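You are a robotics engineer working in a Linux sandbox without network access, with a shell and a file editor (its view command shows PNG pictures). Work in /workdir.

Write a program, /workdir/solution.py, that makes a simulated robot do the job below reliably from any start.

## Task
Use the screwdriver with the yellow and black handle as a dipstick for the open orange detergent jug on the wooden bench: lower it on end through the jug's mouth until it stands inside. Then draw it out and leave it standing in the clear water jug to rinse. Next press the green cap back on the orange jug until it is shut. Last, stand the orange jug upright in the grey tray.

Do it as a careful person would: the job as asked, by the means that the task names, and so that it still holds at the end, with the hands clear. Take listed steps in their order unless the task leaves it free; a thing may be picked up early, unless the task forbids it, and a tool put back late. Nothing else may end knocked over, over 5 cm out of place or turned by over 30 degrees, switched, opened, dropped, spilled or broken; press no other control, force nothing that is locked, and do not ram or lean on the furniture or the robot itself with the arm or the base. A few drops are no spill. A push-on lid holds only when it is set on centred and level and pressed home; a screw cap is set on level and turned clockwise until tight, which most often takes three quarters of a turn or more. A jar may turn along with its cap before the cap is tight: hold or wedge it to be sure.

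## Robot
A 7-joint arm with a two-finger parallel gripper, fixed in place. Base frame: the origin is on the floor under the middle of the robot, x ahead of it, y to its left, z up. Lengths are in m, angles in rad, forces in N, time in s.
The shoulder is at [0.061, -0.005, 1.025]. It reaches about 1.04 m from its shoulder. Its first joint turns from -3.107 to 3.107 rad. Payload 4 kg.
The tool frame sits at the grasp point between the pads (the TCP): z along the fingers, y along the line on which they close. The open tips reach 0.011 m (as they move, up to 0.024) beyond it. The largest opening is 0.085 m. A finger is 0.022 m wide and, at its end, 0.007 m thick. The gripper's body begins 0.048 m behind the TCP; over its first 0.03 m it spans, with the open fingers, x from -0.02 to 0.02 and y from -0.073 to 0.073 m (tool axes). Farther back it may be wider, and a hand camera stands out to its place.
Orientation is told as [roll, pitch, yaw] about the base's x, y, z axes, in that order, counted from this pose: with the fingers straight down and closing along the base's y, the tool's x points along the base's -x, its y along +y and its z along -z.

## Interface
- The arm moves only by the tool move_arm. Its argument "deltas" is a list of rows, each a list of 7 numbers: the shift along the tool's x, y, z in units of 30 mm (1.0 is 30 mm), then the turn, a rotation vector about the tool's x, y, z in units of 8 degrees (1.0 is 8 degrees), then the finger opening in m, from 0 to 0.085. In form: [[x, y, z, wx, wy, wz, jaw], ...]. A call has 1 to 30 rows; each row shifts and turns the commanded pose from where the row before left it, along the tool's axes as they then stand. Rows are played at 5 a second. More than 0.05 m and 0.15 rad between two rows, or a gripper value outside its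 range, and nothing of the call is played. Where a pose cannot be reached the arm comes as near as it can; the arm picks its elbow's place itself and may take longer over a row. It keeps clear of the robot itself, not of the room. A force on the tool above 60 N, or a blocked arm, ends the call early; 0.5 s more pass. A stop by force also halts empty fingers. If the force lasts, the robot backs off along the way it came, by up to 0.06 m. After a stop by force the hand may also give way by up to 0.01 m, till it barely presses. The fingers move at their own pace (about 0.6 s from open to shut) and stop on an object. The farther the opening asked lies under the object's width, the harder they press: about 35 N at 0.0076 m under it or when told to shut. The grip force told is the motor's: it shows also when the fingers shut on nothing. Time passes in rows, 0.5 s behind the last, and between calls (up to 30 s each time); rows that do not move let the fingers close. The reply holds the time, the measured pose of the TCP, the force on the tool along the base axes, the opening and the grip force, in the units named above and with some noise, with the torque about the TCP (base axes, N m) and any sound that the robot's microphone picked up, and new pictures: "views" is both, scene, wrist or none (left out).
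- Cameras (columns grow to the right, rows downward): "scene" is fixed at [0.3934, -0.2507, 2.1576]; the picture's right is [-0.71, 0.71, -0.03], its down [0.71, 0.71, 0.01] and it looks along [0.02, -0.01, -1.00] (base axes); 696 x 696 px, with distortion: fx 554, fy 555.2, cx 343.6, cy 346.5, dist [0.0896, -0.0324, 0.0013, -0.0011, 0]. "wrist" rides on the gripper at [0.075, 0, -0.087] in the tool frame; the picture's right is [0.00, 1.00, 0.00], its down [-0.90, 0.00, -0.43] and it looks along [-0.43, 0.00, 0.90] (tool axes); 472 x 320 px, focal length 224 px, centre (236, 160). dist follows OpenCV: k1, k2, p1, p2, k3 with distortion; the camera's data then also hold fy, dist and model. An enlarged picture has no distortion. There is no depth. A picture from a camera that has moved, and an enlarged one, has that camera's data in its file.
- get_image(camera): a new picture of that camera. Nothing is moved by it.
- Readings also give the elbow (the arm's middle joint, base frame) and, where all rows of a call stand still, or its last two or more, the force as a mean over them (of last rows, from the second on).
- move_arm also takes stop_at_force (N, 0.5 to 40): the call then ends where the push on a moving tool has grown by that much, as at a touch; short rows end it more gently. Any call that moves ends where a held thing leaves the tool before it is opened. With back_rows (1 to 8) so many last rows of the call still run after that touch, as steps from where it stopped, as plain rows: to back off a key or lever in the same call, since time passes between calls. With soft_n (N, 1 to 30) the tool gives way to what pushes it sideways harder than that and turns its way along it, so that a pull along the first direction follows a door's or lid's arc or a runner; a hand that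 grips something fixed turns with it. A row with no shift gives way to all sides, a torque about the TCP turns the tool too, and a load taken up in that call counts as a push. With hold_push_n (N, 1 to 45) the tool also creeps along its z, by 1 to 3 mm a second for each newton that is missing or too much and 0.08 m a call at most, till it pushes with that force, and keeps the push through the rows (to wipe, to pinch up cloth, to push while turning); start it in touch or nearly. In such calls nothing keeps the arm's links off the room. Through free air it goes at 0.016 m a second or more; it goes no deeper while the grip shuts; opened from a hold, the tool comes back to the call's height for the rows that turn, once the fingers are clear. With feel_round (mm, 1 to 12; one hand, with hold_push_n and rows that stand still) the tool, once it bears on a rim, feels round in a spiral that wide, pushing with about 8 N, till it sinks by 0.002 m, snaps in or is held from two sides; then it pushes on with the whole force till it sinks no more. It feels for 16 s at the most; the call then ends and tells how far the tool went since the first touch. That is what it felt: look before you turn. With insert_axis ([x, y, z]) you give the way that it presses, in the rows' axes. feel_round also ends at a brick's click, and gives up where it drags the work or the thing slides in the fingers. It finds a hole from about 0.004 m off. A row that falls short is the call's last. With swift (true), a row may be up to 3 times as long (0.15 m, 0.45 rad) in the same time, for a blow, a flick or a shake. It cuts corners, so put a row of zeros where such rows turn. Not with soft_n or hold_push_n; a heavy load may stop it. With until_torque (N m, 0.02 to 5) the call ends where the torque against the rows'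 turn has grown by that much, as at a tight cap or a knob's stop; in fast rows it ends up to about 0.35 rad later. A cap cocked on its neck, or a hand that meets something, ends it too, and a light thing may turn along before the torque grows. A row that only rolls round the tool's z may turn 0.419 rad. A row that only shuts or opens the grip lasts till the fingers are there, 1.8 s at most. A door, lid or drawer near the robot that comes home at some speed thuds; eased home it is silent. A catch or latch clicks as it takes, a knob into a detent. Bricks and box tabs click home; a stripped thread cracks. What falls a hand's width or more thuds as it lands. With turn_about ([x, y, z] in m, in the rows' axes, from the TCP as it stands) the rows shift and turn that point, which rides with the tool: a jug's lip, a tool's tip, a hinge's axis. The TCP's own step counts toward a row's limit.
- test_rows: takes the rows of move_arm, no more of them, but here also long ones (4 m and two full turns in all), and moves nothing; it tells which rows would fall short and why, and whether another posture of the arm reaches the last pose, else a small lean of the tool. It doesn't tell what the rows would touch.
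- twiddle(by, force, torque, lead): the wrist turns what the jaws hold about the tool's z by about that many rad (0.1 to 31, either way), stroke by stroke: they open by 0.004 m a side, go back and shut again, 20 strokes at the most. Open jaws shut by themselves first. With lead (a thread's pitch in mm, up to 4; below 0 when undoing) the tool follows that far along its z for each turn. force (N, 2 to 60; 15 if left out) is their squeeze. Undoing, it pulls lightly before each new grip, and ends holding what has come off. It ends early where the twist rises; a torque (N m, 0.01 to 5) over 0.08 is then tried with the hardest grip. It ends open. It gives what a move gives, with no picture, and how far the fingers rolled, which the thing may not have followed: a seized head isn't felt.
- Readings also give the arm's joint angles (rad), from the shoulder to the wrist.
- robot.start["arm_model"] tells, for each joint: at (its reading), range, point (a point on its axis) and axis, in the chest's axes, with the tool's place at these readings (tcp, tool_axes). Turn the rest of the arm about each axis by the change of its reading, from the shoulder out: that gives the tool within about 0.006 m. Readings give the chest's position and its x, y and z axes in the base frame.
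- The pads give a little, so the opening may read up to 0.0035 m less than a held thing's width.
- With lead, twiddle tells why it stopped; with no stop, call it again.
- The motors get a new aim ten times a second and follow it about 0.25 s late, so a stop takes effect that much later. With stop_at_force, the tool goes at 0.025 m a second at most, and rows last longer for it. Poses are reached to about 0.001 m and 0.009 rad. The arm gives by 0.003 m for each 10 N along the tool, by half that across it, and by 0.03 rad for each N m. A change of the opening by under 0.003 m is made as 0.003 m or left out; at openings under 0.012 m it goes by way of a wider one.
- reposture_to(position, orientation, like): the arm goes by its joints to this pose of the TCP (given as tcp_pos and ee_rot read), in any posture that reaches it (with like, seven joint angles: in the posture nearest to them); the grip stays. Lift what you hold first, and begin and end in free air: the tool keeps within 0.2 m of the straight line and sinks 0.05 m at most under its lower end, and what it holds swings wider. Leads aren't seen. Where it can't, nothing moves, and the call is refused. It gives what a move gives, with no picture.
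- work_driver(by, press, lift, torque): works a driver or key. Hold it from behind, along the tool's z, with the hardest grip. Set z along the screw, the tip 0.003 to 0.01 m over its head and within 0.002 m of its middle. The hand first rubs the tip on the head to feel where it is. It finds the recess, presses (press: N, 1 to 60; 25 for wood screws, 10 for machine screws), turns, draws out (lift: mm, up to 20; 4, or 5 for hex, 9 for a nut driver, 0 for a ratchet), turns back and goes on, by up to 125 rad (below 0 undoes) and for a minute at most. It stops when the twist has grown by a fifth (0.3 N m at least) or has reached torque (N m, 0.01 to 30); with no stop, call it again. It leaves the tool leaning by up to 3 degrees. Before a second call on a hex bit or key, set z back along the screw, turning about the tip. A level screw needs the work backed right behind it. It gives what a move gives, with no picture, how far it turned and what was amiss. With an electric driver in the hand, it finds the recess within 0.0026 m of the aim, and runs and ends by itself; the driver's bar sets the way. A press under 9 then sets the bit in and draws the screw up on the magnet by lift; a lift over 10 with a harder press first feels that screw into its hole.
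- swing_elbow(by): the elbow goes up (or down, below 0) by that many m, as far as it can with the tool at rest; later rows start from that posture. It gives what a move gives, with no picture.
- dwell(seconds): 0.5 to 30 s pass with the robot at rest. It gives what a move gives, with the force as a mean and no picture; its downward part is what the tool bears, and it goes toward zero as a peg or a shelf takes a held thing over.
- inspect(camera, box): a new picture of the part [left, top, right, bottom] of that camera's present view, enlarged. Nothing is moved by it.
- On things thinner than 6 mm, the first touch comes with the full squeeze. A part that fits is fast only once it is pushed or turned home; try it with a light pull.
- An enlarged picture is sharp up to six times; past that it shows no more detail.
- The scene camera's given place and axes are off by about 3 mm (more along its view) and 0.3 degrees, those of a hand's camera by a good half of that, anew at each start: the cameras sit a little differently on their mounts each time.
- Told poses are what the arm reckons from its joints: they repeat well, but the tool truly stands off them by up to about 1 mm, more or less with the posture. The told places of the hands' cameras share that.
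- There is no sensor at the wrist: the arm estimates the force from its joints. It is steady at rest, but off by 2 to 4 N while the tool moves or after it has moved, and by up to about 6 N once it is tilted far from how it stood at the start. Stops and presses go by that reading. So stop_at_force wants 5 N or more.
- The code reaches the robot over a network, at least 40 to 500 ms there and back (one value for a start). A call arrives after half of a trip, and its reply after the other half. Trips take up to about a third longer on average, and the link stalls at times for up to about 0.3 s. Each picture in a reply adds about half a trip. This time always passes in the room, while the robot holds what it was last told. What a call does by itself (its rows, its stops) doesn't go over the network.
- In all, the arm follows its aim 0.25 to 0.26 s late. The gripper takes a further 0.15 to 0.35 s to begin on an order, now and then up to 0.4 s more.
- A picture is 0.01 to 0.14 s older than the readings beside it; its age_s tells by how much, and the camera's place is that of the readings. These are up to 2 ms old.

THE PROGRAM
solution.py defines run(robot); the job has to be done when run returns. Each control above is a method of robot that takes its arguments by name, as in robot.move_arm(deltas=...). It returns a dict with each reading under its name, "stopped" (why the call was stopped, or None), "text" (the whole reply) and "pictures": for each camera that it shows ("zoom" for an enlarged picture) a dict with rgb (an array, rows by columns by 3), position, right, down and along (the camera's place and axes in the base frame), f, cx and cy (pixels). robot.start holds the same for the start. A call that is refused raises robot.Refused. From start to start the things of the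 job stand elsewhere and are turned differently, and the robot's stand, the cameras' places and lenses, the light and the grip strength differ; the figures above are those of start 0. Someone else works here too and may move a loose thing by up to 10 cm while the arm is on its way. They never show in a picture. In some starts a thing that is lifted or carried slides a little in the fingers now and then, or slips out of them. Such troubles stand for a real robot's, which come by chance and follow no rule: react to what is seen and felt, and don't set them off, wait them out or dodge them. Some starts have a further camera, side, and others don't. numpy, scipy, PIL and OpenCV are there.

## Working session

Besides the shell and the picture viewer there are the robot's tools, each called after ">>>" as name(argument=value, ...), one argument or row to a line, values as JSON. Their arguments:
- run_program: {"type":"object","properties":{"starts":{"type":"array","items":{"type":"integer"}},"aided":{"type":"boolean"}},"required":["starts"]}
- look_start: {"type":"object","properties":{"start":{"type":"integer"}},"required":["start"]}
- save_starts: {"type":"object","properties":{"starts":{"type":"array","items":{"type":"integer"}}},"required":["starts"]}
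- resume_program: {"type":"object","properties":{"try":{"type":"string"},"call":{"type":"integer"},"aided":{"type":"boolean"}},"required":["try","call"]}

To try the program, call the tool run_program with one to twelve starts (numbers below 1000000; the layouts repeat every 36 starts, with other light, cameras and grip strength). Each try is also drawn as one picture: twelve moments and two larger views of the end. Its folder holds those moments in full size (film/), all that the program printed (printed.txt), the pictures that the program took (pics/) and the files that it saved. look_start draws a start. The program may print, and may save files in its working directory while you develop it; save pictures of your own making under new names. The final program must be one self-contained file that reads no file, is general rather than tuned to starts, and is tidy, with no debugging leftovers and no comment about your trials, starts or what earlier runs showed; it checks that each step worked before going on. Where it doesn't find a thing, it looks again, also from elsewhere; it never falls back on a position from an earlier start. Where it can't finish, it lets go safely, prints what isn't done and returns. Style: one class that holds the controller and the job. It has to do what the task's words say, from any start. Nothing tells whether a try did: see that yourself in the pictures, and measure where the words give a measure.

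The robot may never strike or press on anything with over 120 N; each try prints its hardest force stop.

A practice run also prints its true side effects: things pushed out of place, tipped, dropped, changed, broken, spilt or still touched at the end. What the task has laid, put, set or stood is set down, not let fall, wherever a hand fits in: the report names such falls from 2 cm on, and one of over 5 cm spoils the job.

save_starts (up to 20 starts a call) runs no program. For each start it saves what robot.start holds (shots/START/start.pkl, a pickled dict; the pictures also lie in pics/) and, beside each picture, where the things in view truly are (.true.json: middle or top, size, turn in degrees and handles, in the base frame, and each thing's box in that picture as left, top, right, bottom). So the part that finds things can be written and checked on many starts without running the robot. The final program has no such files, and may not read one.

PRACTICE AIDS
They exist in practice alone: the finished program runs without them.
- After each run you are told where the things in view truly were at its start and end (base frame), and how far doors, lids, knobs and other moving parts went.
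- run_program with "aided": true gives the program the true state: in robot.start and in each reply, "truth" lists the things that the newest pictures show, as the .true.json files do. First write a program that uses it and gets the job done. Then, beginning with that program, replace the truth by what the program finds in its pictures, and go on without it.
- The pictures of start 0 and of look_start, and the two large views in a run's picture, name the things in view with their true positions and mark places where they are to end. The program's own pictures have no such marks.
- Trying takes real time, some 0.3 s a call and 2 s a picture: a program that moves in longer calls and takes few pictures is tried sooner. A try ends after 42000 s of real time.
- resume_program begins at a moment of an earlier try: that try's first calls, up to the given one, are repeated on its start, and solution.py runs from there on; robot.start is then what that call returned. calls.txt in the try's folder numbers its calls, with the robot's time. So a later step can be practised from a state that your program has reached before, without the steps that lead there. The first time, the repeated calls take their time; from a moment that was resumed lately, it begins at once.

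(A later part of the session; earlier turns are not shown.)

```bash
cd /workdir; cat dev/aid.py; cat dev/data.py; cat dev/e3.py
```

```text
from core import *
LEAN=np.radians(25); GRIP=np.array([0,0,.013]); CAM=np.array([.075,0,-.087])
class Aid(Core):
    def __init__(s,robot):
        s.T={}; s.log=[]; s.n=0; super().__init__(robot); s.take(robot.start); s.heard=''
    def take(s,r):
        for o in r.get('truth') or []: s.T[o['name']]=dict(o,t=s.reading['time_s'])
        return super().take(r)
    def look(s,tag=''):
        r=s.take(s.robot.get_image(camera='wrist')); p=r['pictures']['wrist']
        s.log.append(dict(tag=tag,pic=p,truth=r.get('truth'),T=dict(s.T),reading={k:v for k,v in s.reading.items() if k not in('pictures','truth')}))
        return p
    def move(s,*g,**k):
        ok=super().move(*g,**k); r=s.reading; p,R=s.measured()
        print('mv %.0f'%r['time_s'],np.round(g[-1],3),len(g),'err',((p-g[-1][:3])*1000).round(1),'%.1f'%np.degrees(Rotation.from_matrix(R.T@frame(g[-1])).magnitude()),r['ft_force'],r['grip_width'],np.round(r['joint angles'],2),r['stopped'] or '',s.heard); s.heard=''
        return ok
    def see(s):
        for n,k,o in(('jug','detergent jug',.024),('water','water jug',.023),('cap','detergent jug cap',0),('tray','odds and ends tray',0),('driver','flat screwdriver',0)):
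            if k in s.T and not (n=='driver' and s.rinsing):
                t=s.T[k]; a=np.radians(t['yaw']); s.things[n]=np.r_[t['centre'][:2]-o*heading(a)[:2],a]
    def tr(s,n):
        s.take(s.robot.get_image(camera='wrist')); o=s.T[n]; print('   T',n,o['centre'],o['yaw'],o['tilt'],o['foot_top_z'],o.get('handles',''))
    def at(s,n,h=0): return np.r_[s.things[n][:2],TOP+h]
    def over(s,point,height,tag,tilts=(.45,.6,.3,.8),backs=(0,.04,.08,.14)):
        opts,cost=[],[]
        for tilt in tilts:
            for da in np.radians([0,-20,20,-40,40,-60,60]):
                for back in backs:
                    az=bearing(point)+da
                    opts.append([pose_at(point+UP*height-back*heading(az),az,tilt,CAM)]); cost.append(abs(tilt-.45)+.3*abs(da)+5*abs(back-backs[0]))
        o=s.best(opts,cost,.02); s.travel(o[0]); return s.look(tag)
    def main_grasp(s,d):
        p=pose_at(np.r_[d[:2],TOP+.0155]-.079*heading(d[2]),d[2]+np.pi,-LEAN,GRIP)
        return p,s.sweep(p,raised(p,.07),skip=('driver',),jaw=.065)
    def driver_load(s,axis,grip,butt):
        return np.array([(*(grip+axis*(k-butt)),.018 if k<.11 else .008) for k in np.linspace(.015,.21,9)])
    def job(s):
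        for u in(.27,0,-.27):
            s.travel(pose_at(BENCH_AXES.T@[u,.45,1.38],FACING,.52,CAM)); s.look('survey')
        s.take(s.robot.get_image(camera='scene')); s.see(); print(s.things)
        s.over(s.at('water'),.36,'water'); s.over(s.at('jug'),.34,'jug'); s.over(s.at('driver'),.28,'driver'); s.see()
        s.grip(.065)
        d=s.things['driver']; p,g=s.main_grasp(d); print('direct',g)
        if g<.015:
            opts,cost=[],[]; c=np.r_[d[:2],TOP+.0155]-.06*heading(d[2])
            spots=[]
            for u in np.arange(-.35,.3,.04):
                for v in(.52,.55,.58,.62,.66):
                    for yaw in np.radians(np.arange(0,360,15)):
                        m=BENCH_AXES.T@(np.array([u,v,0])+s.shift); e=np.r_[m[:2],yaw]
                        if v-.107*abs(np.cos(yaw-FACING))<.49 or v+.107*abs(np.cos(yaw-FACING))>.73: continue
                        spots.append(e)
            spots=np.array(spots); gp=np.array([pose_at(np.r_[e[:2],TOP+.0155]-.079*heading(e[2]),e[2]+np.pi,-LEAN,GRIP) for e in spots])
            ld=s.driver_load(np.array([-np.cos(LEAN),0,np.sin(LEAN)]),GRIP,.028)
            ok=np.minimum(s.clearance(gp,('driver',),ld),s.clearance(raised(gp,.07),('driver',),ld))>.028; spots=spots[ok]; print('spots',len(spots))
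            best=None
            for flip in(0,1):
                for tilt in(0,.2,-.2,.4):
                    az=d[2]+np.pi*flip; a=pose_at(c,az,tilt,[0,0,.011]); ld=s.driver_load(frame(a).T@heading(d[2]),np.array([0,0,.011]),.047)
                    if s.sweep(a,raised(a,.06),skip=('driver',),jaw=.065)<.01: continue
                    B=np.array([pose_at(np.r_[e[:2],TOP+.0155]-.06*heading(e[2]),e[2]+np.pi*flip,tilt,[0,0,.011]) for e in spots])
                    ok=np.minimum(s.clearance(B,('driver',),ld),s.clearance(raised(B,.06),('driver',),ld))>.02
                    for b in sorted(B[ok],key=lambda b:s.span(a,b))[:40]:
                        k=s.span(a,b)+.3*abs(tilt)+(0 if s.sweep(raised(a,.03),raised(b,.03),skip=('driver',),load=ld)>.015 else .3)
                        if best is None or k<best[0]: best=(k,a,b,ld)
            k,a,b,ld=best
            s.travel(raised(a,.06)); s.look('reloc_pre'); s.move(a,step=.015); s.look('reloc_at'); s.grip(0); s.held='driver'; s.load=ld
            s.move(raised(a,.03),step=.01); s.travel(raised(b,.03),step=.02,turn=.08); s.look('reloc_held'); s.move(raised(b,.001),step=.008); s.grip(.065); s.held=None; s.load=ld[:0]
            s.move(raised(b,.08)); s.look('reloc_done'); s.see(); s.tr('flat screwdriver')
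            d=s.things['driver']; p,g=s.main_grasp(d); print('direct',g)
        s.travel(raised(p,.07)); s.look('pre'); s.see(); print('moved',s.things['driver']-d); p,g=s.main_grasp(s.things['driver']); s.travel(raised(p,.07)); s.move(p,step=.015); s.look('at'); s.grip(0); s.look('gripped')
        axis=np.array([-np.cos(LEAN),0,np.sin(LEAN)]); s.held='driver'; s.load=s.driver_load(axis,GRIP,.028); tip=GRIP+axis*.186
        s.move(raised(p,.07),step=.01); s.look('lifted'); s.inhand()
        for name in('jug','water'):
            s.over(s.at(name,.1),.27,name+'_side',backs=(.11,.14,.09,.17)); s.see(); s.inhand()
            c=s.at(name); opts,cost=[],[]
            for da in np.radians(np.arange(-90,91,10)):
                low=pose_at(c+UP*.004,bearing(c)+da,np.pi/2-LEAN,tip); opts.append([raised(low,.185),low]); cost.append(.5*abs(abs(da)-.5)+.05*abs(low[3]-s.pose[3]))
            high,low=s.best(opts,cost,skip=(name,))
            s.travel(high,step=.02,turn=.08); s.look(name+'_high'); s.see(); c2=s.at(name); print('moved',c2-c); high[:3]+=c2-c; low[:3]+=c2-c; c=c2; s.move(high); s.inhand()
            s.move(raised(low,.09),step=.005,stop_at_force=6); s.look(name+'_mid')
            az=low[3]; off=.015 if name=='jug' else .012
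            foot=c+UP*.004-off*heading(az); lean=np.radians(8 if name=='jug' else 18)
            low2=pose_at(foot,az,low[4]-lean,tip)
            s.move(raised(low2,.012),step=.005,turn=.03,stop_at_force=6); s.move(raised(low2,-.008),step=.0015,stop_at_force=6); s.inhand()
            s.look(name+'_lean'); s.tr('flat screwdriver')
            s.grip(.065); s.lift_force(1.5); s.look(name+'_free'); s.tr('flat screwdriver')
            if name=='jug':
                s.grip(0); s.look('regrip'); s.inhand(); s.move(raised(low,.02),step=.005,turn=.03); s.move(high,step=.015); s.look('out'); s.inhand()
        back=s.pose.copy(); back[:3]-=frame(back)[:,2]*.1; s.move(back,step=.015); s.held=None; s.load=s.load[:0]; s.rinsing=True; del s.things['driver']; s.look('left'); s.tr('flat screwdriver')
        s.grip(OPEN); s.over(s.at('water'),.4,'rinsing')
        s.over(s.at('jug'),.34,'jug2'); s.over(s.at('cap'),.22,'cap'); s.see()
        def opts_at(c,h,grip=(0,0,0),das=range(-90,91,15)):
            o,k=[],[]
            for da in np.radians(das):
                for tilt in(.45,.6):
                    p=pose_at(c,bearing(c)+da,tilt,grip); o.append([raised(p,h),p]); k.append(abs(da)*.3+abs(tilt-.45))
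            return o,k
        hi,lo=s.best(*opts_at(s.at('cap',.024),.06),skip=('cap',)); s.travel(hi); s.look('cap_pre'); c=s.at('cap'); s.see(); d=s.at('cap')-c; print('moved',d); hi[:3]+=d; lo[:3]+=d; s.move(hi)
        s.move(lo,step=.015); s.look('cap_at'); s.grip(0); s.look('cap_gripped'); s.held='cap'; R=frame(lo); s.load=np.array([[*(R.T@[0,0,-.005]),.04]])
        s.move(raised(lo,.03),step=.01); s.look('cap_lifted'); s.inhand('detergent jug cap')
        c=s.at('jug',.15+.024); o,k=opts_at(c,.04); o2=[(a,b) for a,b in zip(o,k) if abs(a[0][4]-lo[4])<.01]
        hi,lo=s.best(*zip(*o2),skip=('jug',)); side=hi.copy(); side[:3]-=heading(hi[3])*.105; side[2]+=.01
        s.travel(side,step=.02,turn=.08); s.look('cap_side'); s.inhand('detergent jug cap'); s.see(); d=s.at('jug',.174)-c; print('moved',d); hi[:3]+=d; lo[:3]+=d
        s.move(hi,step=.015); s.look('cap_high'); s.inhand('detergent jug cap')
        e=[(0,0),(.003,0),(0,.003),(-.003,0),(0,-.004),(.002,.002)][s.n%6]; lo[:2]+=e; hi[:2]+=e; s.move(hi)
        s.move(raised(lo,-.005),step=.003,stop_at_force=6); s.tr('detergent jug cap'); s.tr('detergent jug'); print('   touch',e,round(s.reading['tcp_pos'][2]-lo[2],4))
        r=s.take(s.robot.move_arm(deltas=[[0]*7]*5,views='none',hold_push_n=25,feel_round=5,insert_axis=(frame(lo).T@-UP).tolist())); print('   FEEL',[l for l in r['text'].splitlines() if not l.startswith(('chest','joint','elbow','tcp','ee_','moment'))],((r['tcp_pos']-lo[:3])*1000).round(1)); s.rebase(); lo[:2]=s.pose[:2]; s.inhand('detergent jug cap'); s.tr('detergent jug')
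        s.tr('detergent jug cap'); s.move(raised(lo,.0)); s.grip(OPEN); s.look('cap_free'); s.held=None; s.load=s.load[:0]; s.move(raised(lo,.06),step=.015); s.look('cap_on'); s.tr('detergent jug cap'); s.tr('detergent jug')
        s.capped=True; s.see(); del s.things['cap']
        s.over(s.at('tray'),.3,'tray'); s.over(s.at('jug'),.36,'jug3'); s.see(); s.things.pop('cap',0)
        j,t=s.things['jug'],s.things['tray']; o,k=[],[]
        for da in np.radians(range(-90,91,15)):
          for tilt in(.45,.6):
            a=pose_at(s.at('jug',.174),bearing(s.at('jug'))+da,tilt)
            for e in np.radians([0,20,-20,35,-35]):
              for fl in(0,np.pi):
                yaw=t[2]+fl+e; turn=wrap(yaw-j[2]); b=a.copy(); b[:3]=s.at('tray',.174+.004)-.015*heading(t[2]+fl); b[3]+=turn
                o.append([raised(a,.06),a,raised(a,.04),raised(b,.04),b,raised(b,.06)]); k.append(.3*abs(da)+abs(tilt-.45)+.3*abs(e)+.3*abs(b[3]-bearing(b))+.1*abs(turn))
        o=s.best(o,k,skip=('jug','tray')); s.travel(o[0]); s.look('jug_pre'); s.move(o[1],step=.015); w0=s.lift_force(); s.grip(0); s.look('jug_gripped'); s.move(o[2],step=.006); print('weight',s.lift_force()-w0); s.look('jug_lifted'); s.tr('detergent jug')
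        mid=o[2]+(o[3]-o[2])*.5; s.move(mid,step=.012,turn=.05); s.look('jug_carry'); s.move(o[3],step=.012,turn=.05); s.look('jug_over'); s.tr('detergent jug'); s.tr('odds and ends tray'); print('weight',s.lift_force()-w0)
        s.move(raised(o[4],-.01),step=.002,stop_at_force=6); print(s.pose-o[4]); s.grip(OPEN); s.look('jug_free'); s.move(o[5],step=.015); s.look('jug_left'); s.over(s.at('tray'),.4,'done'); s.tr('detergent jug'); s.tr('detergent jug cap'); s.travel(pose_at(BENCH_AXES.T@[-.1,.42,1.3],FACING,.2,CAM))
    def inhand(s,n='flat screwdriver'):
        s.take(s.robot.get_image(camera='wrist')); o=s.T[n]; p,R=s.measured(); c=R.T@(o['centre']-p)
        if 'handles' in o: a=R.T@(np.array(o['centre'])-o['handles'][0]); print('   H',(c*1000).round(),'%.1f %.1f'%(np.degrees(np.arctan2(a[2],-a[0])),np.degrees(a[1]/.06)),s.reading['grip_width'],o['t'])
        else: print('   H',(c*1000).round(),o['tilt'],o['t'])
def run(robot):
    a=Aid(robot); t=np.array(robot.start['pictures']['scene']['position'])
    off=json.load(open('/workdir/dev/off.json')); j=np.array(a.T['detergent jug']['centre'])
    import cam
    i=min(range(36),key=lambda i:np.linalg.norm(cam.truth(i)['detergent jug']['centre']-j)); a.shift=np.r_[off[str(i)],0]; a.n=i
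    for n,o in cam.truth(i).items(): a.T.setdefault(n,dict(o,t=0))
    import sys; so=sys.stdout; sys.stdout=open('log.txt','w')
    try: a.job()
    except Exception:
        import traceback; traceback.print_exc(file=sys.stdout); print('FAILED',file=so)
    finally:
        sys.stdout.close(); sys.stdout=so; pickle.dump(a.log,open('log.pkl','wb'))
import pickle,glob,numpy as np,cv2
def runs(*ids):
    out={}
    for r in ids:
        for f in sorted(glob.glob(f'/workdir/runs/{r}_*/log.pkl'),key=lambda f:int(f.split('start')[1].split('/')[0])):
            out[f.split('/')[-2]]=pickle.load(open(f,'rb'))
    return out
def grid(ims,cols,name='s'):
    ims=list(ims)
    while len(ims)%cols: ims.append(0*ims[0])
    cv2.imwrite(f'/workdir/viz/{name}.jpg',np.vstack([np.hstack(ims[r:r+cols]) for r in range(0,len(ims),cols)])[...,::-1],[1,90])
from data import *; from eyes import *; import json,time,cam,sys
np.set_printoptions(precision=1,suppress=True,linewidth=200)
off=json.load(open('off.json'))
NAMES={'jug':('detergent jug',.0228),'water':('water jug',.022),'cap':('detergent jug cap',0),'tray':('odds and ends tray',0),'driver':('flat screwdriver',.104)}
def tpose(T,n):
    k,o=NAMES[n]; t=T[k]; a=np.radians(t['yaw']); p=np.array(t['centre'])-o*heading(a)
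    return np.array([p[0],p[1],TOP+REST.get(n,0),a+(np.pi if n=='driver' else 0),0])
def err(n,p,t):
    d=p-t; return np.r_[d[:2]*1000,0 if n=='cap' else np.degrees(wrap(2*d[3])/2 if n=='tray' else wrap(d[3]))]
def setup(L):
    E=Eyes(); E.wood=np.median(E.chroma(L[1]['pic']['rgb'])[60:170,100:380].reshape(-1,2),0)
    V=[E.prepare(e['pic'],e['reading']['grip_width']) for e in L[:3]]
    c=[np.r_[BENCH_AXES.T@[u,.457+v,TOP],FACING,0] for u in(-.05,0,.05) for v in np.arange(-.09,.1,.03)]
    E.bench=E.refine(V,'bench',max(c,key=lambda p:E.score(V,'bench',p)),[[.014,.014,0,0,0],[.014,-.014,0,0,0],[0,0,0,.02,0]],4)
    return E,V
if __name__=='__main__':
  for k,L in runs(*sys.argv[1:]).items():
    t0=time.time(); E,V=setup(L); i=k.split('start')[1]; T={}
    for e in L[::-1]: T.update({n:o for n,o in e['T'].items()})
    T.update(L[3]['T'])
    print(k,'bench',((BENCH_AXES@E.bench[:3])[:2]-[0,.457]-off[i])*1000,'%.1f'%np.degrees(E.bench[3]-FACING),end=' ')
    for n in NAMES:
        f=E.search(V,n)
        if not f: print(n,'NONE',end=' '); continue
        t=tpose(T,n); rest=[q for q,p in f if np.linalg.norm(p[:2]-t[:2])>.03]
        print('|',n,'%.2f'%f[0][0],err(n,f[0][1],t).round().astype(int),'%.2f'%rest[0] if rest else '',end=' ')
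    print('%.0fs'%(time.time()-t0))
```

```bash
cd /workdir; cat dev/e6.py dev/e8.py dev/e9.py dev/ls.py dev/cam.py dev/e4.py; cat dev/off.json | head -c 400; ls runs; ls runs/009*7/ ; cat runs/009*start7/log.txt | cut -c1-220 | head -120
```

```text
from e4 import *
from scipy.spatial.transform import Rotation
def tool(e):
    r=e['reading']; R=Rotation.from_euler('xyz',r['ee_rot']).as_matrix()@np.diag([-1.,1,-1])
    return np.array([*r['tcp_pos'],np.arctan2(R[0,1],-R[1,1]),np.arctan2(R[2,0],-R[2,2])]),R
def hide(E,v,n,p):
    label,box=E.render(v,n,p); m=np.zeros_like(v['seen']); m[box]=label; keep=(cv2.dilate(m,np.ones((13,13)))==0)
    return dict(v,seen=v['seen']*keep,evidence=v['evidence']*keep[...,None])
def dtruth(o):
    c=np.array(o['centre']); a=np.array(o['handles'][0])-c; a/=np.linalg.norm(a); return c+a*.104,a
if __name__=='__main__':
  res={}
  for k,L in runs('008','009').items():
    E,V=setup(L); out=[]
    for j,e in enumerate(L):
        tag=e['tag']; n={'water':'water','jug':'jug','jug2':'jug','driver':'driver','pre':'driver','cap':'cap','cap_pre':'cap','tray':'tray','jug_side':'jug','water_side':'water','cap_side':'jug','jug_high':'jug','water_high':'water'}.get(tag)
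        if not n: continue
        v=E.prepare(e['pic'],e['reading']['grip_width']); P,R=tool(e)
        if tag[-4:] in('side','high'):
            v=hide(E,v,'cap',np.r_[P[:3]-UP*.024,0,0]) if tag=='cap_side' else hide(E,v,'driver',np.r_[P[:3]+R@[.0227,0,.0024],P[3],P[4]+.436])
        t=tpose(e['T'],n); p=E.refine([v],n,t+[.004,-.005,0,.06,0],E.FLAT)
        d=err(n,p,t); d[:2]=(heading(P[3])[:2]@d[:2],heading(P[3]+np.pi/2)[:2]@d[:2])
        res.setdefault(tag,[]).append(np.r_[d,E.quality([v],n,p)*10])
  for tag,r in res.items():
    r=np.array(r); print(tag.ljust(10),'mean',r.mean(0),'std',r.std(0),'max',np.abs(r).max(0)[:3],'minq %.1f'%r[:,3].min())
  for tag in('jug','jug2','cap_side','cap_pre','tray'): print(tag,np.array(res[tag])[:,0],np.array(res[tag])[:,1])
from e6 import *
def steps(az,s=.003):
    return [np.r_[s*heading(az),0,0],np.r_[s*heading(az+np.pi/2),0,0],[0,0,s,0,0]]
res={}; rel=[]
for k,L in runs('008','009').items():
    E,V=setup(L); dz=0
    for j,e in enumerate(L):
        tag=e['tag']; P,R=tool(e)
        if tag in('lifted','jug_side','jug_high','jug_lean','regrip','out','water_side','water_high','water_lean'):
            if not any(o['name']=='flat screwdriver' for o in e['truth']): continue
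            v=E.prepare(e['pic'],e['reading']['grip_width']); b,a=dtruth(e['T']['flat screwdriver'])
            p0=np.r_[P[:3]+R@[.0227,0,.0024],P[3],P[4]+.436]; sight=(p0[:3]-v['position'])*.04
            p=E.refine([v],'driver',p0+[0,0,0,0,.08],[np.r_[R[:,1]*.002,0,0],np.r_[np.cross(sight,R[:,1])*.5,0,0],np.r_[sight,0,0],[0,0,0,0,.05]],5)
            tip=place(p,np.array([-.211,0,0])); M=frame(p)
            res.setdefault(tag,[]).append(np.r_[M.T@(p[:3]-b)*1000,(M.T@(tip-(b-.211*a)))*1000,E.quality([v],'driver',p)*10])
        if tag in('cap_gripped','cap_side'):
            v=E.prepare(e['pic'],e['reading']['grip_width']); c=np.array(e['T']['detergent jug cap']['centre'])-UP*.019
            p=E.refine([v],'cap',np.r_[P[:3]-UP*.024,P[3],0],steps(P[3]),5); q=E.refine([v],'cap',p,steps(P[3])+[np.r_[heading(P[3])*.038*.06,0,.06]],5)
            H=np.array([heading(P[3]),heading(P[3]+np.pi/2),UP]); ec=H@(p[:3]-c)*1000
            res.setdefault(tag,[]).append(np.r_[ec,H@(q[:3]-c)*1000,np.degrees(q[4]),E.quality([v],'cap',p)*10])
            if tag=='cap_side':
                w=hide(E,v,'cap',p); t=tpose(e['T'],'jug'); o=[]
                for z in(0,ec[2]/1000):
                    jp=E.refine([w],'jug',t+[.002,.002,z,0,0],E.FLAT); o+=list((H@(jp-t)[:3]*1000-ec)[:2])
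                rel.append(o)
for tag,r in res.items():
    r=np.array(r); print(tag.ljust(11),'mean',r.mean(0),'std',r.std(0),'max',np.abs(r).max(0)[3:6],'minq %.1f'%r[:,-1].min())
print(np.array(res['cap_side'])[:,[0,1,2,6]].T); rel=np.array(rel); print(rel.T,rel.mean(0),rel.std(0))
from e6 import *
import eyes
from scipy.optimize import minimize
D=[]
for k,L in runs('008','009').items():
    E,V=setup(L); items=[]
    for e in L:
        if e['tag'] in('driver','pre','at','lifted','jug_side','jug_high','water_side','water_high','left','reloc_pre','reloc_at') and any(o['name']=='flat screwdriver' for o in e['truth']):
            b,a=dtruth(e['T']['flat screwdriver']); P,R=tool(e)
            p=np.r_[b,np.arctan2(a[1],a[0]),np.arcsin(a[2])]
            if abs(a[2])>.1: p[3]=P[3]; p[4]=np.arctan2(a[2],a@heading(P[3]))
            items.append((E.prepare(e['pic'],e['reading']['grip_width']),p,R))
    if len(D)<9: D.append(items)
def shape(x):
    e0,w,h,sq,r1,r2,x1,g1,x2,c,x3,gm=x
    eyes.SHAPES['driver']=[('yellow',lathe((e0,.005),(e0-.003,r1),(e0-.009,r2),(x1,w),axis=0,square=sq)*(1,1,h)),('dark',lathe((x1-.001,w),(-.04,gm),(x2,g1),axis=0,square=sq)*(1,1,h)),('yellow',lathe((x2-.001,c),(x3+.004,c),(x3,.009),axis=0)),('dark',lathe((x3,.003),(-.207,.003),axis=0))]
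x=np.array([.007,.017,.92,.08,.012,.016,-.011,.014,-.076,.0128,-.102,.017]); st=np.array([.002,.001,.04,.04,.002,.001,.002,.001,.002,.001,.002,.001])
off=np.zeros((len(D),3))
def sc(i,o): return sum(E.score([v],'driver',np.r_[p[:3]+R@o,p[3:]])*np.sum((p[:3]-v['position'])**2)**.5 for v,p,R in D[i])
for it in range(4):
    shape(x)
    for i in range(len(D)):
        b=sc(i,off[i])
        for _ in range(3):
          for d in np.vstack([np.eye(3),-np.eye(3)])*.0015/(it+1):
            s=sc(i,off[i]+d)
            if s>b: b=s; off[i]+=d
    off-=off.mean(0)
    f=lambda x:(shape(x),sum(sc(i,off[i]) for i in range(len(D))))[1]
    b=f(x)
    for _ in range(3):
      for j in range(len(x)):
        for sg in(1,-1):
            y=x.copy(); y[j]+=sg*st[j]/(it+1); s=f(y)
            if s>b: b,x=s,y
    print(b,list(np.round(x,4)))
print(off*1000)
import pickle,sys,cv2,numpy as np
# ls.py cols width run[:tag,tag] ...
cols=int(sys.argv[1]); W=int(sys.argv[2]); ims=[]
import glob
for a in sys.argv[3:]:
    run,_,tags=a.partition(':')
    for f in sorted(glob.glob(f'/workdir/runs/{run}*/log.pkl')):
      for k,e in enumerate(pickle.load(open(f,'rb'))):
        if tags and e['tag'] not in tags.split(',') and str(k) not in tags.split(','): continue
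        im=e['pic']['rgb'][...,::-1]; im=cv2.resize(im,(W,int(W*320/472)),interpolation=cv2.INTER_AREA if W<472 else cv2.INTER_CUBIC)
        cv2.putText(im,f"{f.split('/')[-2][:3]} {k} {e['tag']}",(4,14),0,.45,(0,255,255),1); ims.append(im)
while len(ims)%cols: ims.append(0*ims[0])
cv2.imwrite('/workdir/viz/s.jpg',np.vstack([np.hstack(ims[r:r+cols]) for r in range(0,len(ims),cols)]),[1,88])
import numpy as np, cv2, pickle, json, glob
S=np.sqrt(.5)
def uv2xy(u,v): return S*(u+v), S*(u-v)
def xy2uv(x,y): return S*(x+y), S*(x-y)
def proj(p,P):
    P=np.asarray(P,float); d=P-np.asarray(p['position'])
    z=d@np.asarray(p['along']); x=d@np.asarray(p['right'])/z; y=d@np.asarray(p['down'])/z
    if p.get('dist') is not None:
        k1,k2,p1,p2,k3=p['dist']; r2=x*x+y*y; f=1+k1*r2+k2*r2**2+k3*r2**3
        x,y=x*f+2*p1*x*y+p2*(r2+2*x*x), y*f+p1*(r2+2*y*y)+2*p2*x*y
    return np.stack([p['f']*x+p['cx'],p.get('fy',p['f'])*y+p['cy']],-1)
def ray(p,px):
    px=np.asarray(px,float); x=(px[...,0]-p['cx'])/p['f']; y=(px[...,1]-p['cy'])/p.get('fy',p['f'])
    if p.get('dist') is not None:
        k1,k2,p1,p2,k3=p['dist']; x0,y0=x,y
        for _ in range(8):
            r2=x*x+y*y; f=1+k1*r2+k2*r2**2+k3*r2**3
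            x,y=(x0-2*p1*x*y-p2*(r2+2*x*x))/f,(y0-p1*(r2+2*y*y)-2*p2*x*y)/f
    return x[...,None]*np.asarray(p['right'])+y[...,None]*np.asarray(p['down'])+np.asarray(p['along'])
def onz(p,px,z):
    r=ray(p,px); o=np.asarray(p['position']); return o+r*((z-o[2])/r[...,2])[...,None]
def rect(p,z=.88,res=.002,U=(-.7,.7),V=(.35,1.0)):
    u,v=np.meshgrid(np.arange(U[1],U[0],-res),np.arange(V[1],V[0],-res))
    x,y=uv2xy(u,v); q=proj(p,np.stack([x,y,0*x+z],-1)).astype(np.float32)
    return cv2.remap(p['rgb'],q[...,0],q[...,1],cv2.INTER_LINEAR)
def start(i): return pickle.load(open(f'/workdir/shots/{i}/start.pkl','rb'))
def truth(i):
    T={}
    for f in sorted(glob.glob(f'/workdir/shots/{i}/pics/*.true.json')):
        for o in json.load(open(f))['things']: T.setdefault(o['name'],o)
    return T
def load(png):
    p=json.load(open(png[:-4]+'.json')); p['rgb']=cv2.imread(png)[...,::-1].copy()
    for k in ('position','right','down','along'): p[k]=np.array(p[k])
    return p
from e3 import *
def overlay(E,v,items):
    im=v['rgb'].copy()
    for n,p,col in items:
        for c,pts in SHAPES[n]: cv2.polylines(im,[(cv2.convexHull(E.project(v,place(p,pts)).astype(np.float32))*16).astype(np.int32)],True,col,1,cv2.LINE_AA,4)
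    return im
def emap(v,*cs): return np.clip(128+127*np.dstack([v['evidence'][...,COLOURS.index(c)] for c in cs]),0,255).astype(np.uint8)
if __name__=='__main__':
  ims=[]
  for k,L in runs('008','009').items():
    if k.split('start')[1] not in('1','4','7','9','10','13'): continue
    E,V=setup(L); T=L[4]['T']; t=tpose(T,'water'); f=E.search(V,'water')
    print(k,E.quality(V,'water',t,1),E.quality(V,'water',f[0][1],1),E.quality(V,'driver',tpose(T,'driver'),1),E.quality(V,'jug',tpose(T,'jug'),1))
    ims+=[overlay(E,V[2],[('water',f[0][1],(255,0,0))]),emap(V[2],'yellow','water','blue')]
  grid(ims,4)
{"0": [0.0, 0.0], "1": [-0.046, -0.058], "2": [-0.002, -0.004], "3": [-0.002, -0.014], "4": [-0.048, -0.008], "5": [0.006, 0.04], "6": [-0.052000000000000005, 0.042], "7": [-0.002, 0.038], "8": [-0.002, -0.004], "9": [0.0, -0.062], "10": [-0.004, -0.004], "11": [0.002, -0.06], "12": [0.002, 0.046], "13": [0.008, -0.01], "14": [-0.004, -0.06], "15": [0.006, -0.01], "16": [0.01, -0.012], "17": [0.04003_start0
004_start0
005_start0
006_start0
007_start0
008_start1
008_start2
008_start3
008_start4
008_start5
008_start6
009_start10
009_start11
009_start12
009_start13
009_start14
009_start7
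009_start8
009_start9
calls.txt
film
film.png
log.pkl
log.txt
pics
printed.txt
solution.py
mv 5 [ 0.494 -0.112  1.267 -0.785  0.52 ] 1 err [0.6 0.2 0.7] 0.3 [-1.8, -0.8, 0.4] 0.0853 [-0.37  0.08 -0.4   1.2   0.4   1.5  -0.77]  
mv 8 [ 0.303 -0.303  1.267 -0.785  0.52 ] 1 err [-0.1 -0.6  0.3] 0.3 [-1.7, -0.2, 0.1] 0.0853 [-0.76 -0.16  0.16  1.42 -0.05  1.36  0.13]  
mv 11 [ 0.112 -0.494  1.267 -0.785  0.52 ] 1 err [-0.7  0.1  0.3] 0.3 [-1.4, -0.6, 1.6] 0.0853 [-1.23  0.24  0.73  1.04 -0.63  1.65  1.  ]  
{'jug': array([ 0.43220848, -0.50655262,  1.91986218]), 'water': array([ 0.15036862, -0.76484175,  2.49582083]), 'cap': array([ 0.494     , -0.354     ,  2.35619449]), 'tray': array([ 0.708    , -0.357    , -0.9250245]),
mv 14 [ 0.147 -0.735  1.129 -1.453  0.45 ] 1 err [-0.7 -0.1 -0.5] 0.4 [-1.0, 1.1, 0.4] 0.0853 [-1.29  0.85  0.79  0.46 -0.68  1.5   0.16]  
  elbow 0.015 0.004 16.1 [-0.5 -0.1 -0.1] [-1.36  0.82  0.41  0.46 -0.36  1.45  0.09] chest axes: [[1.0, 0.0, 0.0], [0.0, 1.0, 0.0], [0.0, 0.0, 1.0]]
mv 20 [ 0.415 -0.483  1.109 -0.937  0.45 ] 1 err [-0.1  0.  -0.3] 0.2 [-0.9, -0.3, 0.8] 0.0853 [-0.75  0.37  0.29  1.31 -0.15  1.03  0.11]  
mv 22 [ 0.231 -0.567  1.049 -1.277  0.45 ] 2 err [-0.8 -0.1 -0.2] 0.2 [-2.5, 0.4, 0.7] 0.0853 [-1.02  0.39  0.39  1.48 -0.24  0.86  0.19]  
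direct -0.02585791854885004
spots 13
mv 27 [ 0.282 -0.553  0.966 -2.356  0.   ] 1 err [-0.5 -0.   0.3] 0.4 [-0.6, 0.1, 0.8] 0.0651 [-0.93  0.79  0.6   1.01 -0.41  1.45 -0.92]  
  elbow 0.015 0.005 28.8 [-0.3 -0.4  0.2] [-1.03  0.76  0.36  1.   -0.24  1.42 -1.02] chest axes: [[1.0, 0.0, 0.0], [0.0, 1.0, 0.0], [0.0, 0.0, 1.0]]
mv 31 [ 0.282 -0.553  0.906 -2.356  0.   ] 1 err [-0.5 -0.3 -0.6] 0.4 [0.4, 0.3, 1.2] 0.0651 [-1.03  0.81  0.35  1.12 -0.26  1.26 -1.  ]  
mv 34 [ 0.282 -0.553  0.936 -2.356  0.   ] 1 err [-0.4  0.2  1. ] 0.2 [-0.2, 0.1, -0.4] 0.0336 [-1.03  0.78  0.36  1.07 -0.26  1.33 -1.01]  
mv 36 [ 0.267 -0.522  0.936 -1.833  0.   ] 1 err [-1.1  0.1  1.1] 0.4 [0.1, 0.6, -1.0] 0.0336 [-1.07  0.68  0.24  1.24 -0.16  1.24 -0.52]  
mv 37 [ 0.267 -0.522  0.936 -1.833  0.   ] 1 err [ 0.7 -0.4 -1.9] 0.5 [0.7, 1.0, 0.4] 0.0336 [-1.07  0.7   0.24  1.23 -0.16  1.25 -0.52]  
mv 39 [ 0.267 -0.522  0.908 -1.833  0.   ] 1 err [ 0.1 -0.5 -0.9] 0.5 [-0.5, -0.2, 0.5] 0.0336 [-1.07  0.72  0.24  1.27 -0.17  1.18 -0.52]  
mv 42 [ 0.267 -0.522  0.986 -1.833  0.   ] 1 err [ 0.7 -0.3 -0.9] 0.3 [0.3, 0.5, -0.3] 0.0655 [-1.06  0.65  0.26  1.13 -0.16  1.38 -0.53]  
   T flat screwdriver [0.252, -0.579, 0.895] -105.0 0 [0.88, 0.911] [[0.267, -0.521, 0.895]]
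direct 0.037669890940452325
mv 49 [ 0.274 -0.497  0.977  1.309 -0.436] 2 err [ 0.3 -0.  -1.5] 0.5 [-0.7, 1.9, 1.0] 0.0655 [-1.21  0.45 -0.33  1.64  0.63  0.89  1.89]  
mv 50 [ 0.274 -0.497  0.977  1.309 -0.436] 1 err [ 0.4 -0.2 -0.3] 0.3 [-0.6, 1.8, 1.1] 0.0655 [-1.2   0.44 -0.32  1.65  0.64  0.88  1.87]  
moved [0. 0. 0.]
mv 51 [ 0.274 -0.497  0.977  1.309 -0.436] 1 err [ 0.5 -0.4 -0.1] 0.3 [-0.6, 1.9, 1.1] 0.0655 [-1.2   0.44 -0.32  1.65  0.64  0.88  1.87]  
mv 53 [ 0.274 -0.497  0.907  1.309 -0.436] 1 err [0.6 0.1 0.5] 0.3 [-0.2, 2.1, 0.7] 0.0655 [-1.17  0.53 -0.28  1.76  0.77  0.72  1.7 ]  
mv 58 [ 0.274 -0.497  0.977  1.309 -0.436] 1 err [ 0.  -0.   0.4] 0.3 [-1.0, 0.8, -1.1] 0.0336 [-1.22  0.44 -0.35  1.65  0.65  0.89  1.86]  
   H [-72.  -1.  47.] 24.3 -0.2 0.0336 57.5
mv 63 [ 0.349 -0.394  1.139 -0.937  0.45 ] 1 err [ 0.8 -0.3  0.3] 0.6 [-2.0, -0.2, -0.2] 0.0336 [-1.03  0.1  -0.1   1.56  0.01  1.03 -0.  ]  
   H [-70.   1.  46.] 24.7 -0.7 0.0336 63.1
mv 67 [ 0.431 -0.495  1.26  -1.461  1.134] 2 err [-0.1  0.   0.2] 0.4 [-2.9, 0.3, 0.2] 0.0336 [-0.64  0.22 -0.09  1.49  1.15  0.92 -1.42]  
moved [0. 0. 0.]
mv 68 [ 0.431 -0.495  1.26  -1.461  1.134] 1 err [-0.3  0.2  0.3] 0.3 [-3.2, 0.1, 0.1] 0.0336 [-0.64  0.22 -0.09  1.49  1.15  0.92 -1.42]  
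   H [-69.   1.  48.] 24.9 0.2 0.0336 68.3
mv 73 [ 0.431 -0.495  1.165 -1.461  1.134] 1 err [-0.  -0.1  0.9] 0.3 [-3.5, 0.5, -0.3] 0.0336 [-0.59  0.28 -0.03  1.72  1.38  0.81 -1.77]  
mv 77 [ 0.432 -0.507  1.087 -1.461  0.995] 1 err [ 0.1 -0.5  0.4] 0.1 [-3.1, 1.3, 0.4] 0.0336 [-0.67  0.38 -0.06  1.73  1.3   0.73 -1.75]  
mv 81 [ 0.432 -0.507  1.067 -1.461  0.995] 1 err [-0.3 -0.4  7.9] 0.2 [-1.2, 1.0, 2.6] 0.0336 [-0.66  0.39 -0.04  1.75  1.34  0.71 -1.81] stopped in row 13: the force on the tool changed by as much as was asked; the comm
   H [-70.   1.  47.] 24.3 -0.0 0.0336 80.6
   T flat screwdriver [0.431, -0.509, 0.991] 99.0 83 [0.883, 1.1] [[0.432, -0.518, 1.051]]
   T flat screwdriver [0.433, -0.51, 0.991] 106.0 82 [0.883, 1.1] [[0.435, -0.519, 1.051]]
   H [-69.   1.  48.] 25.2 0.1 0.0332 86.9
mv 89 [ 0.431 -0.495  1.095 -1.461  1.134] 1 err [1.2 0.3 0.4] 0.2 [-2.8, 1.5, -1.2] 0.0332 [-0.57  0.37 -0.    1.85  1.58  0.78 -2.07]  
mv 92 [ 0.431 -0.495  1.26  -1.461  1.134] 1 err [-0.1 -0.5  0.5] 0.3 [-3.6, 1.6, -1.6] 0.0332 [-0.61  0.22 -0.05  1.49  1.13  0.91 -1.4 ]  
   H [-69.   2.  47.] 25.0 0.3 0.0332 92.3
mv 96 [ 0.134 -0.626  1.139 -1.453  0.45 ] 2 err [ 1.  -0.9  0.1] 0.3 [-1.1, -0.2, 0.8] 0.0332 [-1.49  0.45 -0.06  1.08  0.03  1.16 -0.02]  
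   H [-71.   2.  48.] 25.6 -0.3 0.0332 96.5
mv 100 [ 0.143 -0.755  1.26  -0.93   1.134] 2 err [ 0.3 -1.1 -0.3] 0.2 [-3.6, -0.9, 0.0] 0.0332 [-2.    0.63 -0.6   0.96 -0.48  0.76  0.93]  
  elbow 0.014 0.005 102.0 [ 0.8 -0.8 -0.2] [-1.88  0.58 -0.32  0.97 -0.73  0.82  1.05] chest axes: [[1.0, 0.0, 0.0], [0.0, 1.0, 0.0], [0.0, 0.0, 1.0]]
moved [0. 0. 0.]
mv 103 [ 0.143 -0.755  1.26  -0.93   1.134] 1 err [ 0.6 -1.  -0.6] 0.1 [-3.7, -2.0, 0.4] 0.0332 [-1.88  0.58 -0.32  0.97 -0.73  0.82  1.05]  
   H [-71.   2.  47.] 24.5 0.8 0.0332 103.1
mv 108 [ 0.143 -0.755  1.165 -0.93   1.134] 1 err [ 0.1 -0.9  0. ] 0.1 [-4.1, -1.9, 1.3] 0.0332 [-1.96  0.63 -0.44  1.22 -0.86  0.61  1.33]  
mv 113 [ 0.172 -0.794  1.082 -0.93   0.82 ] 1 err [ 1.2 -0.1 -0.1] 0.2 [-3.0, -0.6, 1.1] 0.0332 [-1.65  0.8  -0.11  0.86 -0.54  0.87  0.9 ]  
mv 116 [ 0.172 -0.794  1.062 -0.93   0.82 ] 1 err [ 1.1 -0.7 10.7] 0.3 [-2.1, -2.2, 2.7] 0.0332 [-1.66  0.8  -0.11  0.88 -0.54  0.85  0.92] stopped in row 12: the force on the tool changed by as much as was asked; the co
   H [-71.   2.  46.] 24.6 0.5 0.0332 115.8
   T flat screwdriver [0.163, -0.784, 0.989] 128.0 72 [0.882, 1.096] [[0.175, -0.799, 1.047]]
   T flat screwdriver [0.163, -0.784, 0.989] 128.0 72 [0.882, 1.096] [[0.175, -0.799, 1.047]]
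mv 122 [ 0.129 -0.736  1.141 -0.925  0.822] 1 err [-0.3  0.2 -0.6] 0.4 [-3.0, -1.5, 1.5] 0.0651 [-1.76  0.63 -0.13  0.99 -0.56  0.95  0.94]  
   T flat screwdriver [0.163, -0.784, 0.989] 128.0 72 [0.882, 1.096] [[0.175, -0.799, 1.047]]
mv 126 [ 0.149 -0.752  1.166 -1.453  0.6  ] 1 err [ 0.7 -0.  -0.1] 0.1 [-0.7, 1.4, -0.5] 0.0853 [-1.37  0.73  0.27  0.59 -0.23  1.25  0.07]  
mv 130 [ 0.414 -0.484  1.109 -0.939  0.45 ] 1 err [ 1.  -0.6  1.9] 0.4 [-2.0, 0.2, 0.6] 0.0853 [-0.86  0.37  0.13  1.3  -0.07  1.03  0.05]  
mv 131 [ 0.414 -0.484  1.109 -0.939  0.45 ] 1 err [ 0.1 -0.3 -1. ] 0.4 [-0.9, 0.5, 1.4] 0.0853 [-0.86  0.37  0.13  1.3  -0.07  1.03  0.06]  
mv 133 [ 0.479 -0.328  0.989 -1.033  0.45 ] 2 err [-0.8  0.2 -0.6] 0.3 [-1.8, -0.1, 1.3] 0.0853 [-0.41  0.33  0.19  1.76  0.21  0.66 -0.6 ]  
mv 135 [ 0.494 -0.354  0.964 -1.208  0.45 ] 1 err [-1.1  0.1 -0.3] 0.3 [-1.5, 0.3, 0.9] 0.0853 [-0.35  0.44  0.27  1.68  0.23  0.68 -0.78]  
moved [0. 0. 0.]
mv 136 [ 0.494 -0.354  0.964 -1.208  0.45 ] 1 err [-1.2  0.5 -0.3] 0.4 [-0.8, 0.0, 0.7] 0.0853 [-0.35  0.44  0.27  1.68  0.23  0.68 -0.78]  
mv 137 [ 0.494 -0.354  0.904 -1.208  0.45 ] 1 err [-1.2  1.1 -0.3] 0.3 [-1.6, 0.7, 1.1] 0.0853 [-0.33  0.53  0.3   1.77  0.24  0.51 -0.83]  
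mv 141 [ 0.494 -0.354  0.934 -1.208  0.45 ] 1 err [-1.2  0.3  0.4] 0.3 [-0.6, -0.4, 1.0] 0.0725 [-0.36  0.48  0.25  1.73  0.26  0.6  -0.83]  
   H [0. 1. 5.] 0 141.0
mv 145 [ 0.37  -0.423  1.104 -0.939  0.45 ] 2 err [-0.8 -0.4  0.3] 0.5 [-2.2, -0.7, 1.4] 0.0725 [-0.8   0.19  0.18  1.55 -0.06  0.96  0.06]  
   H [-1.  1.  4.] 0 144.7
moved [0. 0. 0.]
mv 147 [ 0.432 -0.508  1.094 -0.939  0.45 ] 1 err [-0.  -0.6  0. ] 0.2 [-2.3, -0.7, 0.4] 0.0725 [-0.84  0.45  0.18  1.23 -0.12  1.03  0.08]  
   H [-1.  2.  5.] 0 147.4
mv 149 [ 0.435 -0.508  1.094 -0.939  0.45 ] 1 err [-0.4 -0.  -0.4] 0.2 [-2.2, -0.3, -0.1] 0.0725 [-0.83  0.45  0.18  1.22 -0.11  1.03  0.08]  
mv 153 [ 0.435 -0.508  1.049 -0.939  0.45 ] 1 err [-1.1  0.1  6.4] 0.3 [-2.4, 0.2, 2.1] 0.0725 [-0.83  0.46  0.18  1.33 -0.12  0.91  0.09] stopped in row 15: the force on the tool changed by as much as was asked; the com
   T detergent jug cap [0.434, -0.51, 1.052] 151.0 1 [1.032, 1.071] 
   T detergent jug [0.426, -0.487, 0.963] 109.0 0 [0.88, 1.045] 
   touch (0.003, 0) 0.0014
   FEEL ['time_s: 167.2', 'ft_force: [-1.6, 0.3, 3.5]', 'mean force: [-1.72, -0.45, 10.67]', 'grip_width: 0.0716', 'grasp_force: 17.8', 'the tool went since the first touch: [-0.0028, 0.004, -0.0156]', 'stopped in row 5:
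   H [  7.   2. -10.] 0 167.2
   T detergent jug [0.424, -0.485, 0.962] 109.0 0 [0.88, 1.045] 
   T detergent jug cap [0.431, -0.506, 1.052] 154.0 0 [1.033, 1.072] 
mv 169 [ 0.431 -0.504  1.054 -0.939  0.45 ] 1 err [ 0.4 -0.8 -0.9] 0.4 [-1.0, -0.5, 0.2] 0.0716 [-0.83  0.46  0.18  1.34 -0.12  0.91  0.09]  
mv 172 [ 0.431 -0.504  1.114 -0.939  0.45 ] 1 err [ 0.4 -0.6 -1.1] 0.3 [-1.6, -0.6, 1.0] 0.0853 [-0.83  0.44  0.19  1.18 -0.12  1.08  0.08]  
   T detergent jug cap [0.432, -0.506, 1.051] 156.0 0 [1.032, 1.07] 
   T detergent jug [0.424, -0.485, 0.962] 109.0 0 [0.88, 1.045] 
mv 176 [ 0.682 -0.343  1.069 -0.504  0.45 ] 2 err [ 0.2  0.4 -0.5] 0.4 [-3.7, -1.1, 0.6] 0.0853 [-0.47  0.67  0.08  0.93 -0.06  1.09  0.03]  
mv 179 [ 0.414 -0.484  1.129 -0.939  0.45 ] 2 err [-0.2 -0.4  0.1] 0.4 [-1.3, -0.7, 0.6] 0.0853 [-0.81  0.37  0.22  1.24 -0.12  1.1   0.09]  
mv 181 [ 0.432 -0.508  1.114 -0.939  0.6  ] 1 err [-0.3 -1.  -0.7] 0.2 [-1.8, -1.5, 2.1] 0.0853 [-0.8   0.35  0.22  1.39 -0.13  0.81  0.1 ]  
mv 183 [ 0.432 -0.508  1.054 -0.939  0.6  ] 1 err [-0.1 -0.1 -0.1] 0.3 [-1.5, -0.1, 1.8] 0.0853 [-0.8   0.38  0.2   1.54 -0.16  0.63  0.13]  
mv 188 [ 0.432 -0.508  1.094 -0.939  0.6  ] 1 err [-0.7 -0.  -0.6] 0.3 [-1.5, -0.8, 1.2] 0.0716 [-0.8   0.36  0.21  1.44 -0.14  0.75  0.11]  
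weight -0.54
   T detergent jug [0.423, -0.485, 0.962] 109.0 0 [0.88, 1.045] 
mv 193 [ 0.574 -0.438  1.096 -0.782  0.6  ] 1 err [ 0.3 -0.3 -1.6] 0.3 [-2.4, -2.7, 0.4] 0.0716 [-0.56  0.48  0.2   1.25 -0.06  0.82 -0.04]  
mv 197 [ 0.717 -0.369  1.098 -0.625  0.6  ] 1 err [-0.5 -0.1 -0.7] 0.1 [-1.2, -2.4, 1.7] 0.0716 [-0.41  0.68  0.17  0.89 -0.04  0.98 -0.11]  
   T detergent jug [0.423, -0.485, 0.962] 109.0 0 [0.88, 1.045] 
   T odds and ends tray [0.708, -0.357, 0.895] -53.0 0 [0.88, 0.91] 
weight -0.20999999999999996
mv 205 [ 0.717 -0.369  1.048 -0.625  0.6  ] 1 err [-0.2 -0.8 -1.4] 0.2 [-3.2, -2.1, 1.3] 0.0716 [-0.4   0.7   0.16  1.02 -0.04  0.83 -0.11]  
[ 0.    0.   -0.01  0.    0.  ]
mv 208 [ 0.717 -0.369  1.118 -0.625  0.6  ] 1 err [-0.5 -0.4 -0.9] 0.3 [-1.1, -0.9, 0.9] 0.0853 [-0.41  0.69  0.17  0.82 -0.05  1.05 -0.1 ]  heard: thud
mv 210 [ 0.682 -0.343  1.169 -0.504  0.45 ] 1 err [ 0.  -0.1 -1.4] 0.4 [-2.2, -2.4, 2.2] 0.0853 [-0.47  0.72  0.11  0.51 -0.09  1.46  0.03]  
   T detergent jug [0.423, -0.485, 0.962] 109.0 0 [0.88, 1.045] 
   T detergent jug cap [0.715, -0.361, 0.903] 169.0 0 [0.884, 0.922] 
mv 215 [ 0.187 -0.328  1.2   -0.785  0.2  ] 1 err [-1.  -0.2 -0.8] 0.2 [0.2, -0.3, 0.9] 0.0853 [-0.88 -0.05  0.39  1.43 -0.08  1.57  0.48]  
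```

View /workdir/start0/pics/000_scene.png

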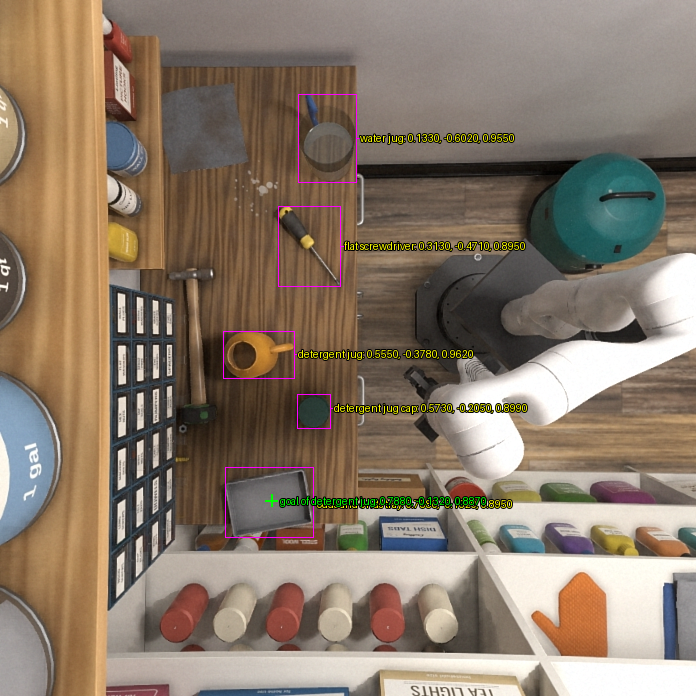

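```bash
cd /workdir/dev; python ls.py 6 330 009_start7:jug_side,jug_high,jug_free,water_side,water_high,water_lean 009_start9:jug_side,jug_high,jug_free,water_side,water_high,water_lean 009_start13:jug_side,jug_high,jug_free,water_side,water_high,water_lean 009_start13:left,cap_pre,cap_side,cap_on,jug_carry,jug_left; time python e6.py | head -14
```

```text
water      mean [0.2 0.8 1.6 6.7] std [2.4 3.6 1.1 0.4] max [4.9 9.9 3.4] minq 5.8
jug        mean [ 0.7  0.5 -0.   7.7] std [1.8 1.5 0.6 0.8] max [3.6 3.7 1.3] minq 5.8
driver     mean [-0.4  0.2  0.2  8. ] std [2.7 2.  0.5 0.5] max [5.4 3.5 1.3] minq 6.7
pre        mean [0.9 0.8 0.1 7.4] std [1.7 1.9 0.4 0.6] max [4.9 5.4 0.9] minq 6.4
jug_side   mean [1.1 0.2 0.3 7.7] std [2.2 1.9 0.7 0.9] max [6.9 3.9 1.7] minq 5.4
jug_high   mean [4.5 1.5 4.2 6.8] std [1.9 1.8 6.4 1.3] max [ 7.8  4.4 17.6] minq 2.8
water_side mean [ 5.  -0.5  1.8  7. ] std [5.3 2.5 1.  0.6] max [16.3  5.1  3.4] minq 5.9
water_high mean [6.5 1.1 1.9 1.6] std [4.2 4.3 8.4 2.6] max [15.5 13.1 15.9] minq -0.2
jug2       mean [ 0.7  0.6 -0.1  7.8] std [1.8 1.5 0.8 0.9] max [3.7 4.  1.3] minq 5.7
cap        mean [0.4 0.1 0.  9.8] std [1.5 1.6 0.  0.1] max [3.3 3.6 0. ] minq 9.6
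cap_pre    mean [1.4 0.3 0.  9.2] std [1.5 1.6 0.  0.7] max [3.5 3.5 0. ] minq 7.9
cap_side   mean [1.  0.5 2.8 7.9] std [2.1 1.4 5.4 0.6] max [ 6.6  3.6 20.8] minq 6.6
tray       mean [ 0.7  0.3 -0.2  9.7] std [2.  1.9 0.6 0.3] max [3.5 4.6 1.7] minq 9.0
jug [ 1.5  0.2 -1.3 -1.4  2.3  0.4  0.9  2.3  0.7 -1.1 -2.6  1.8  3.6  2.9] [ 1.2 -1.1 -0.4 -0.9  0.  -0.3  3.7  0.5 -0.4 -1.7  3.5  0.2  1.4  1.1]
real	0m8.604s
user	0m8.099s
sys	0m0.658s
```

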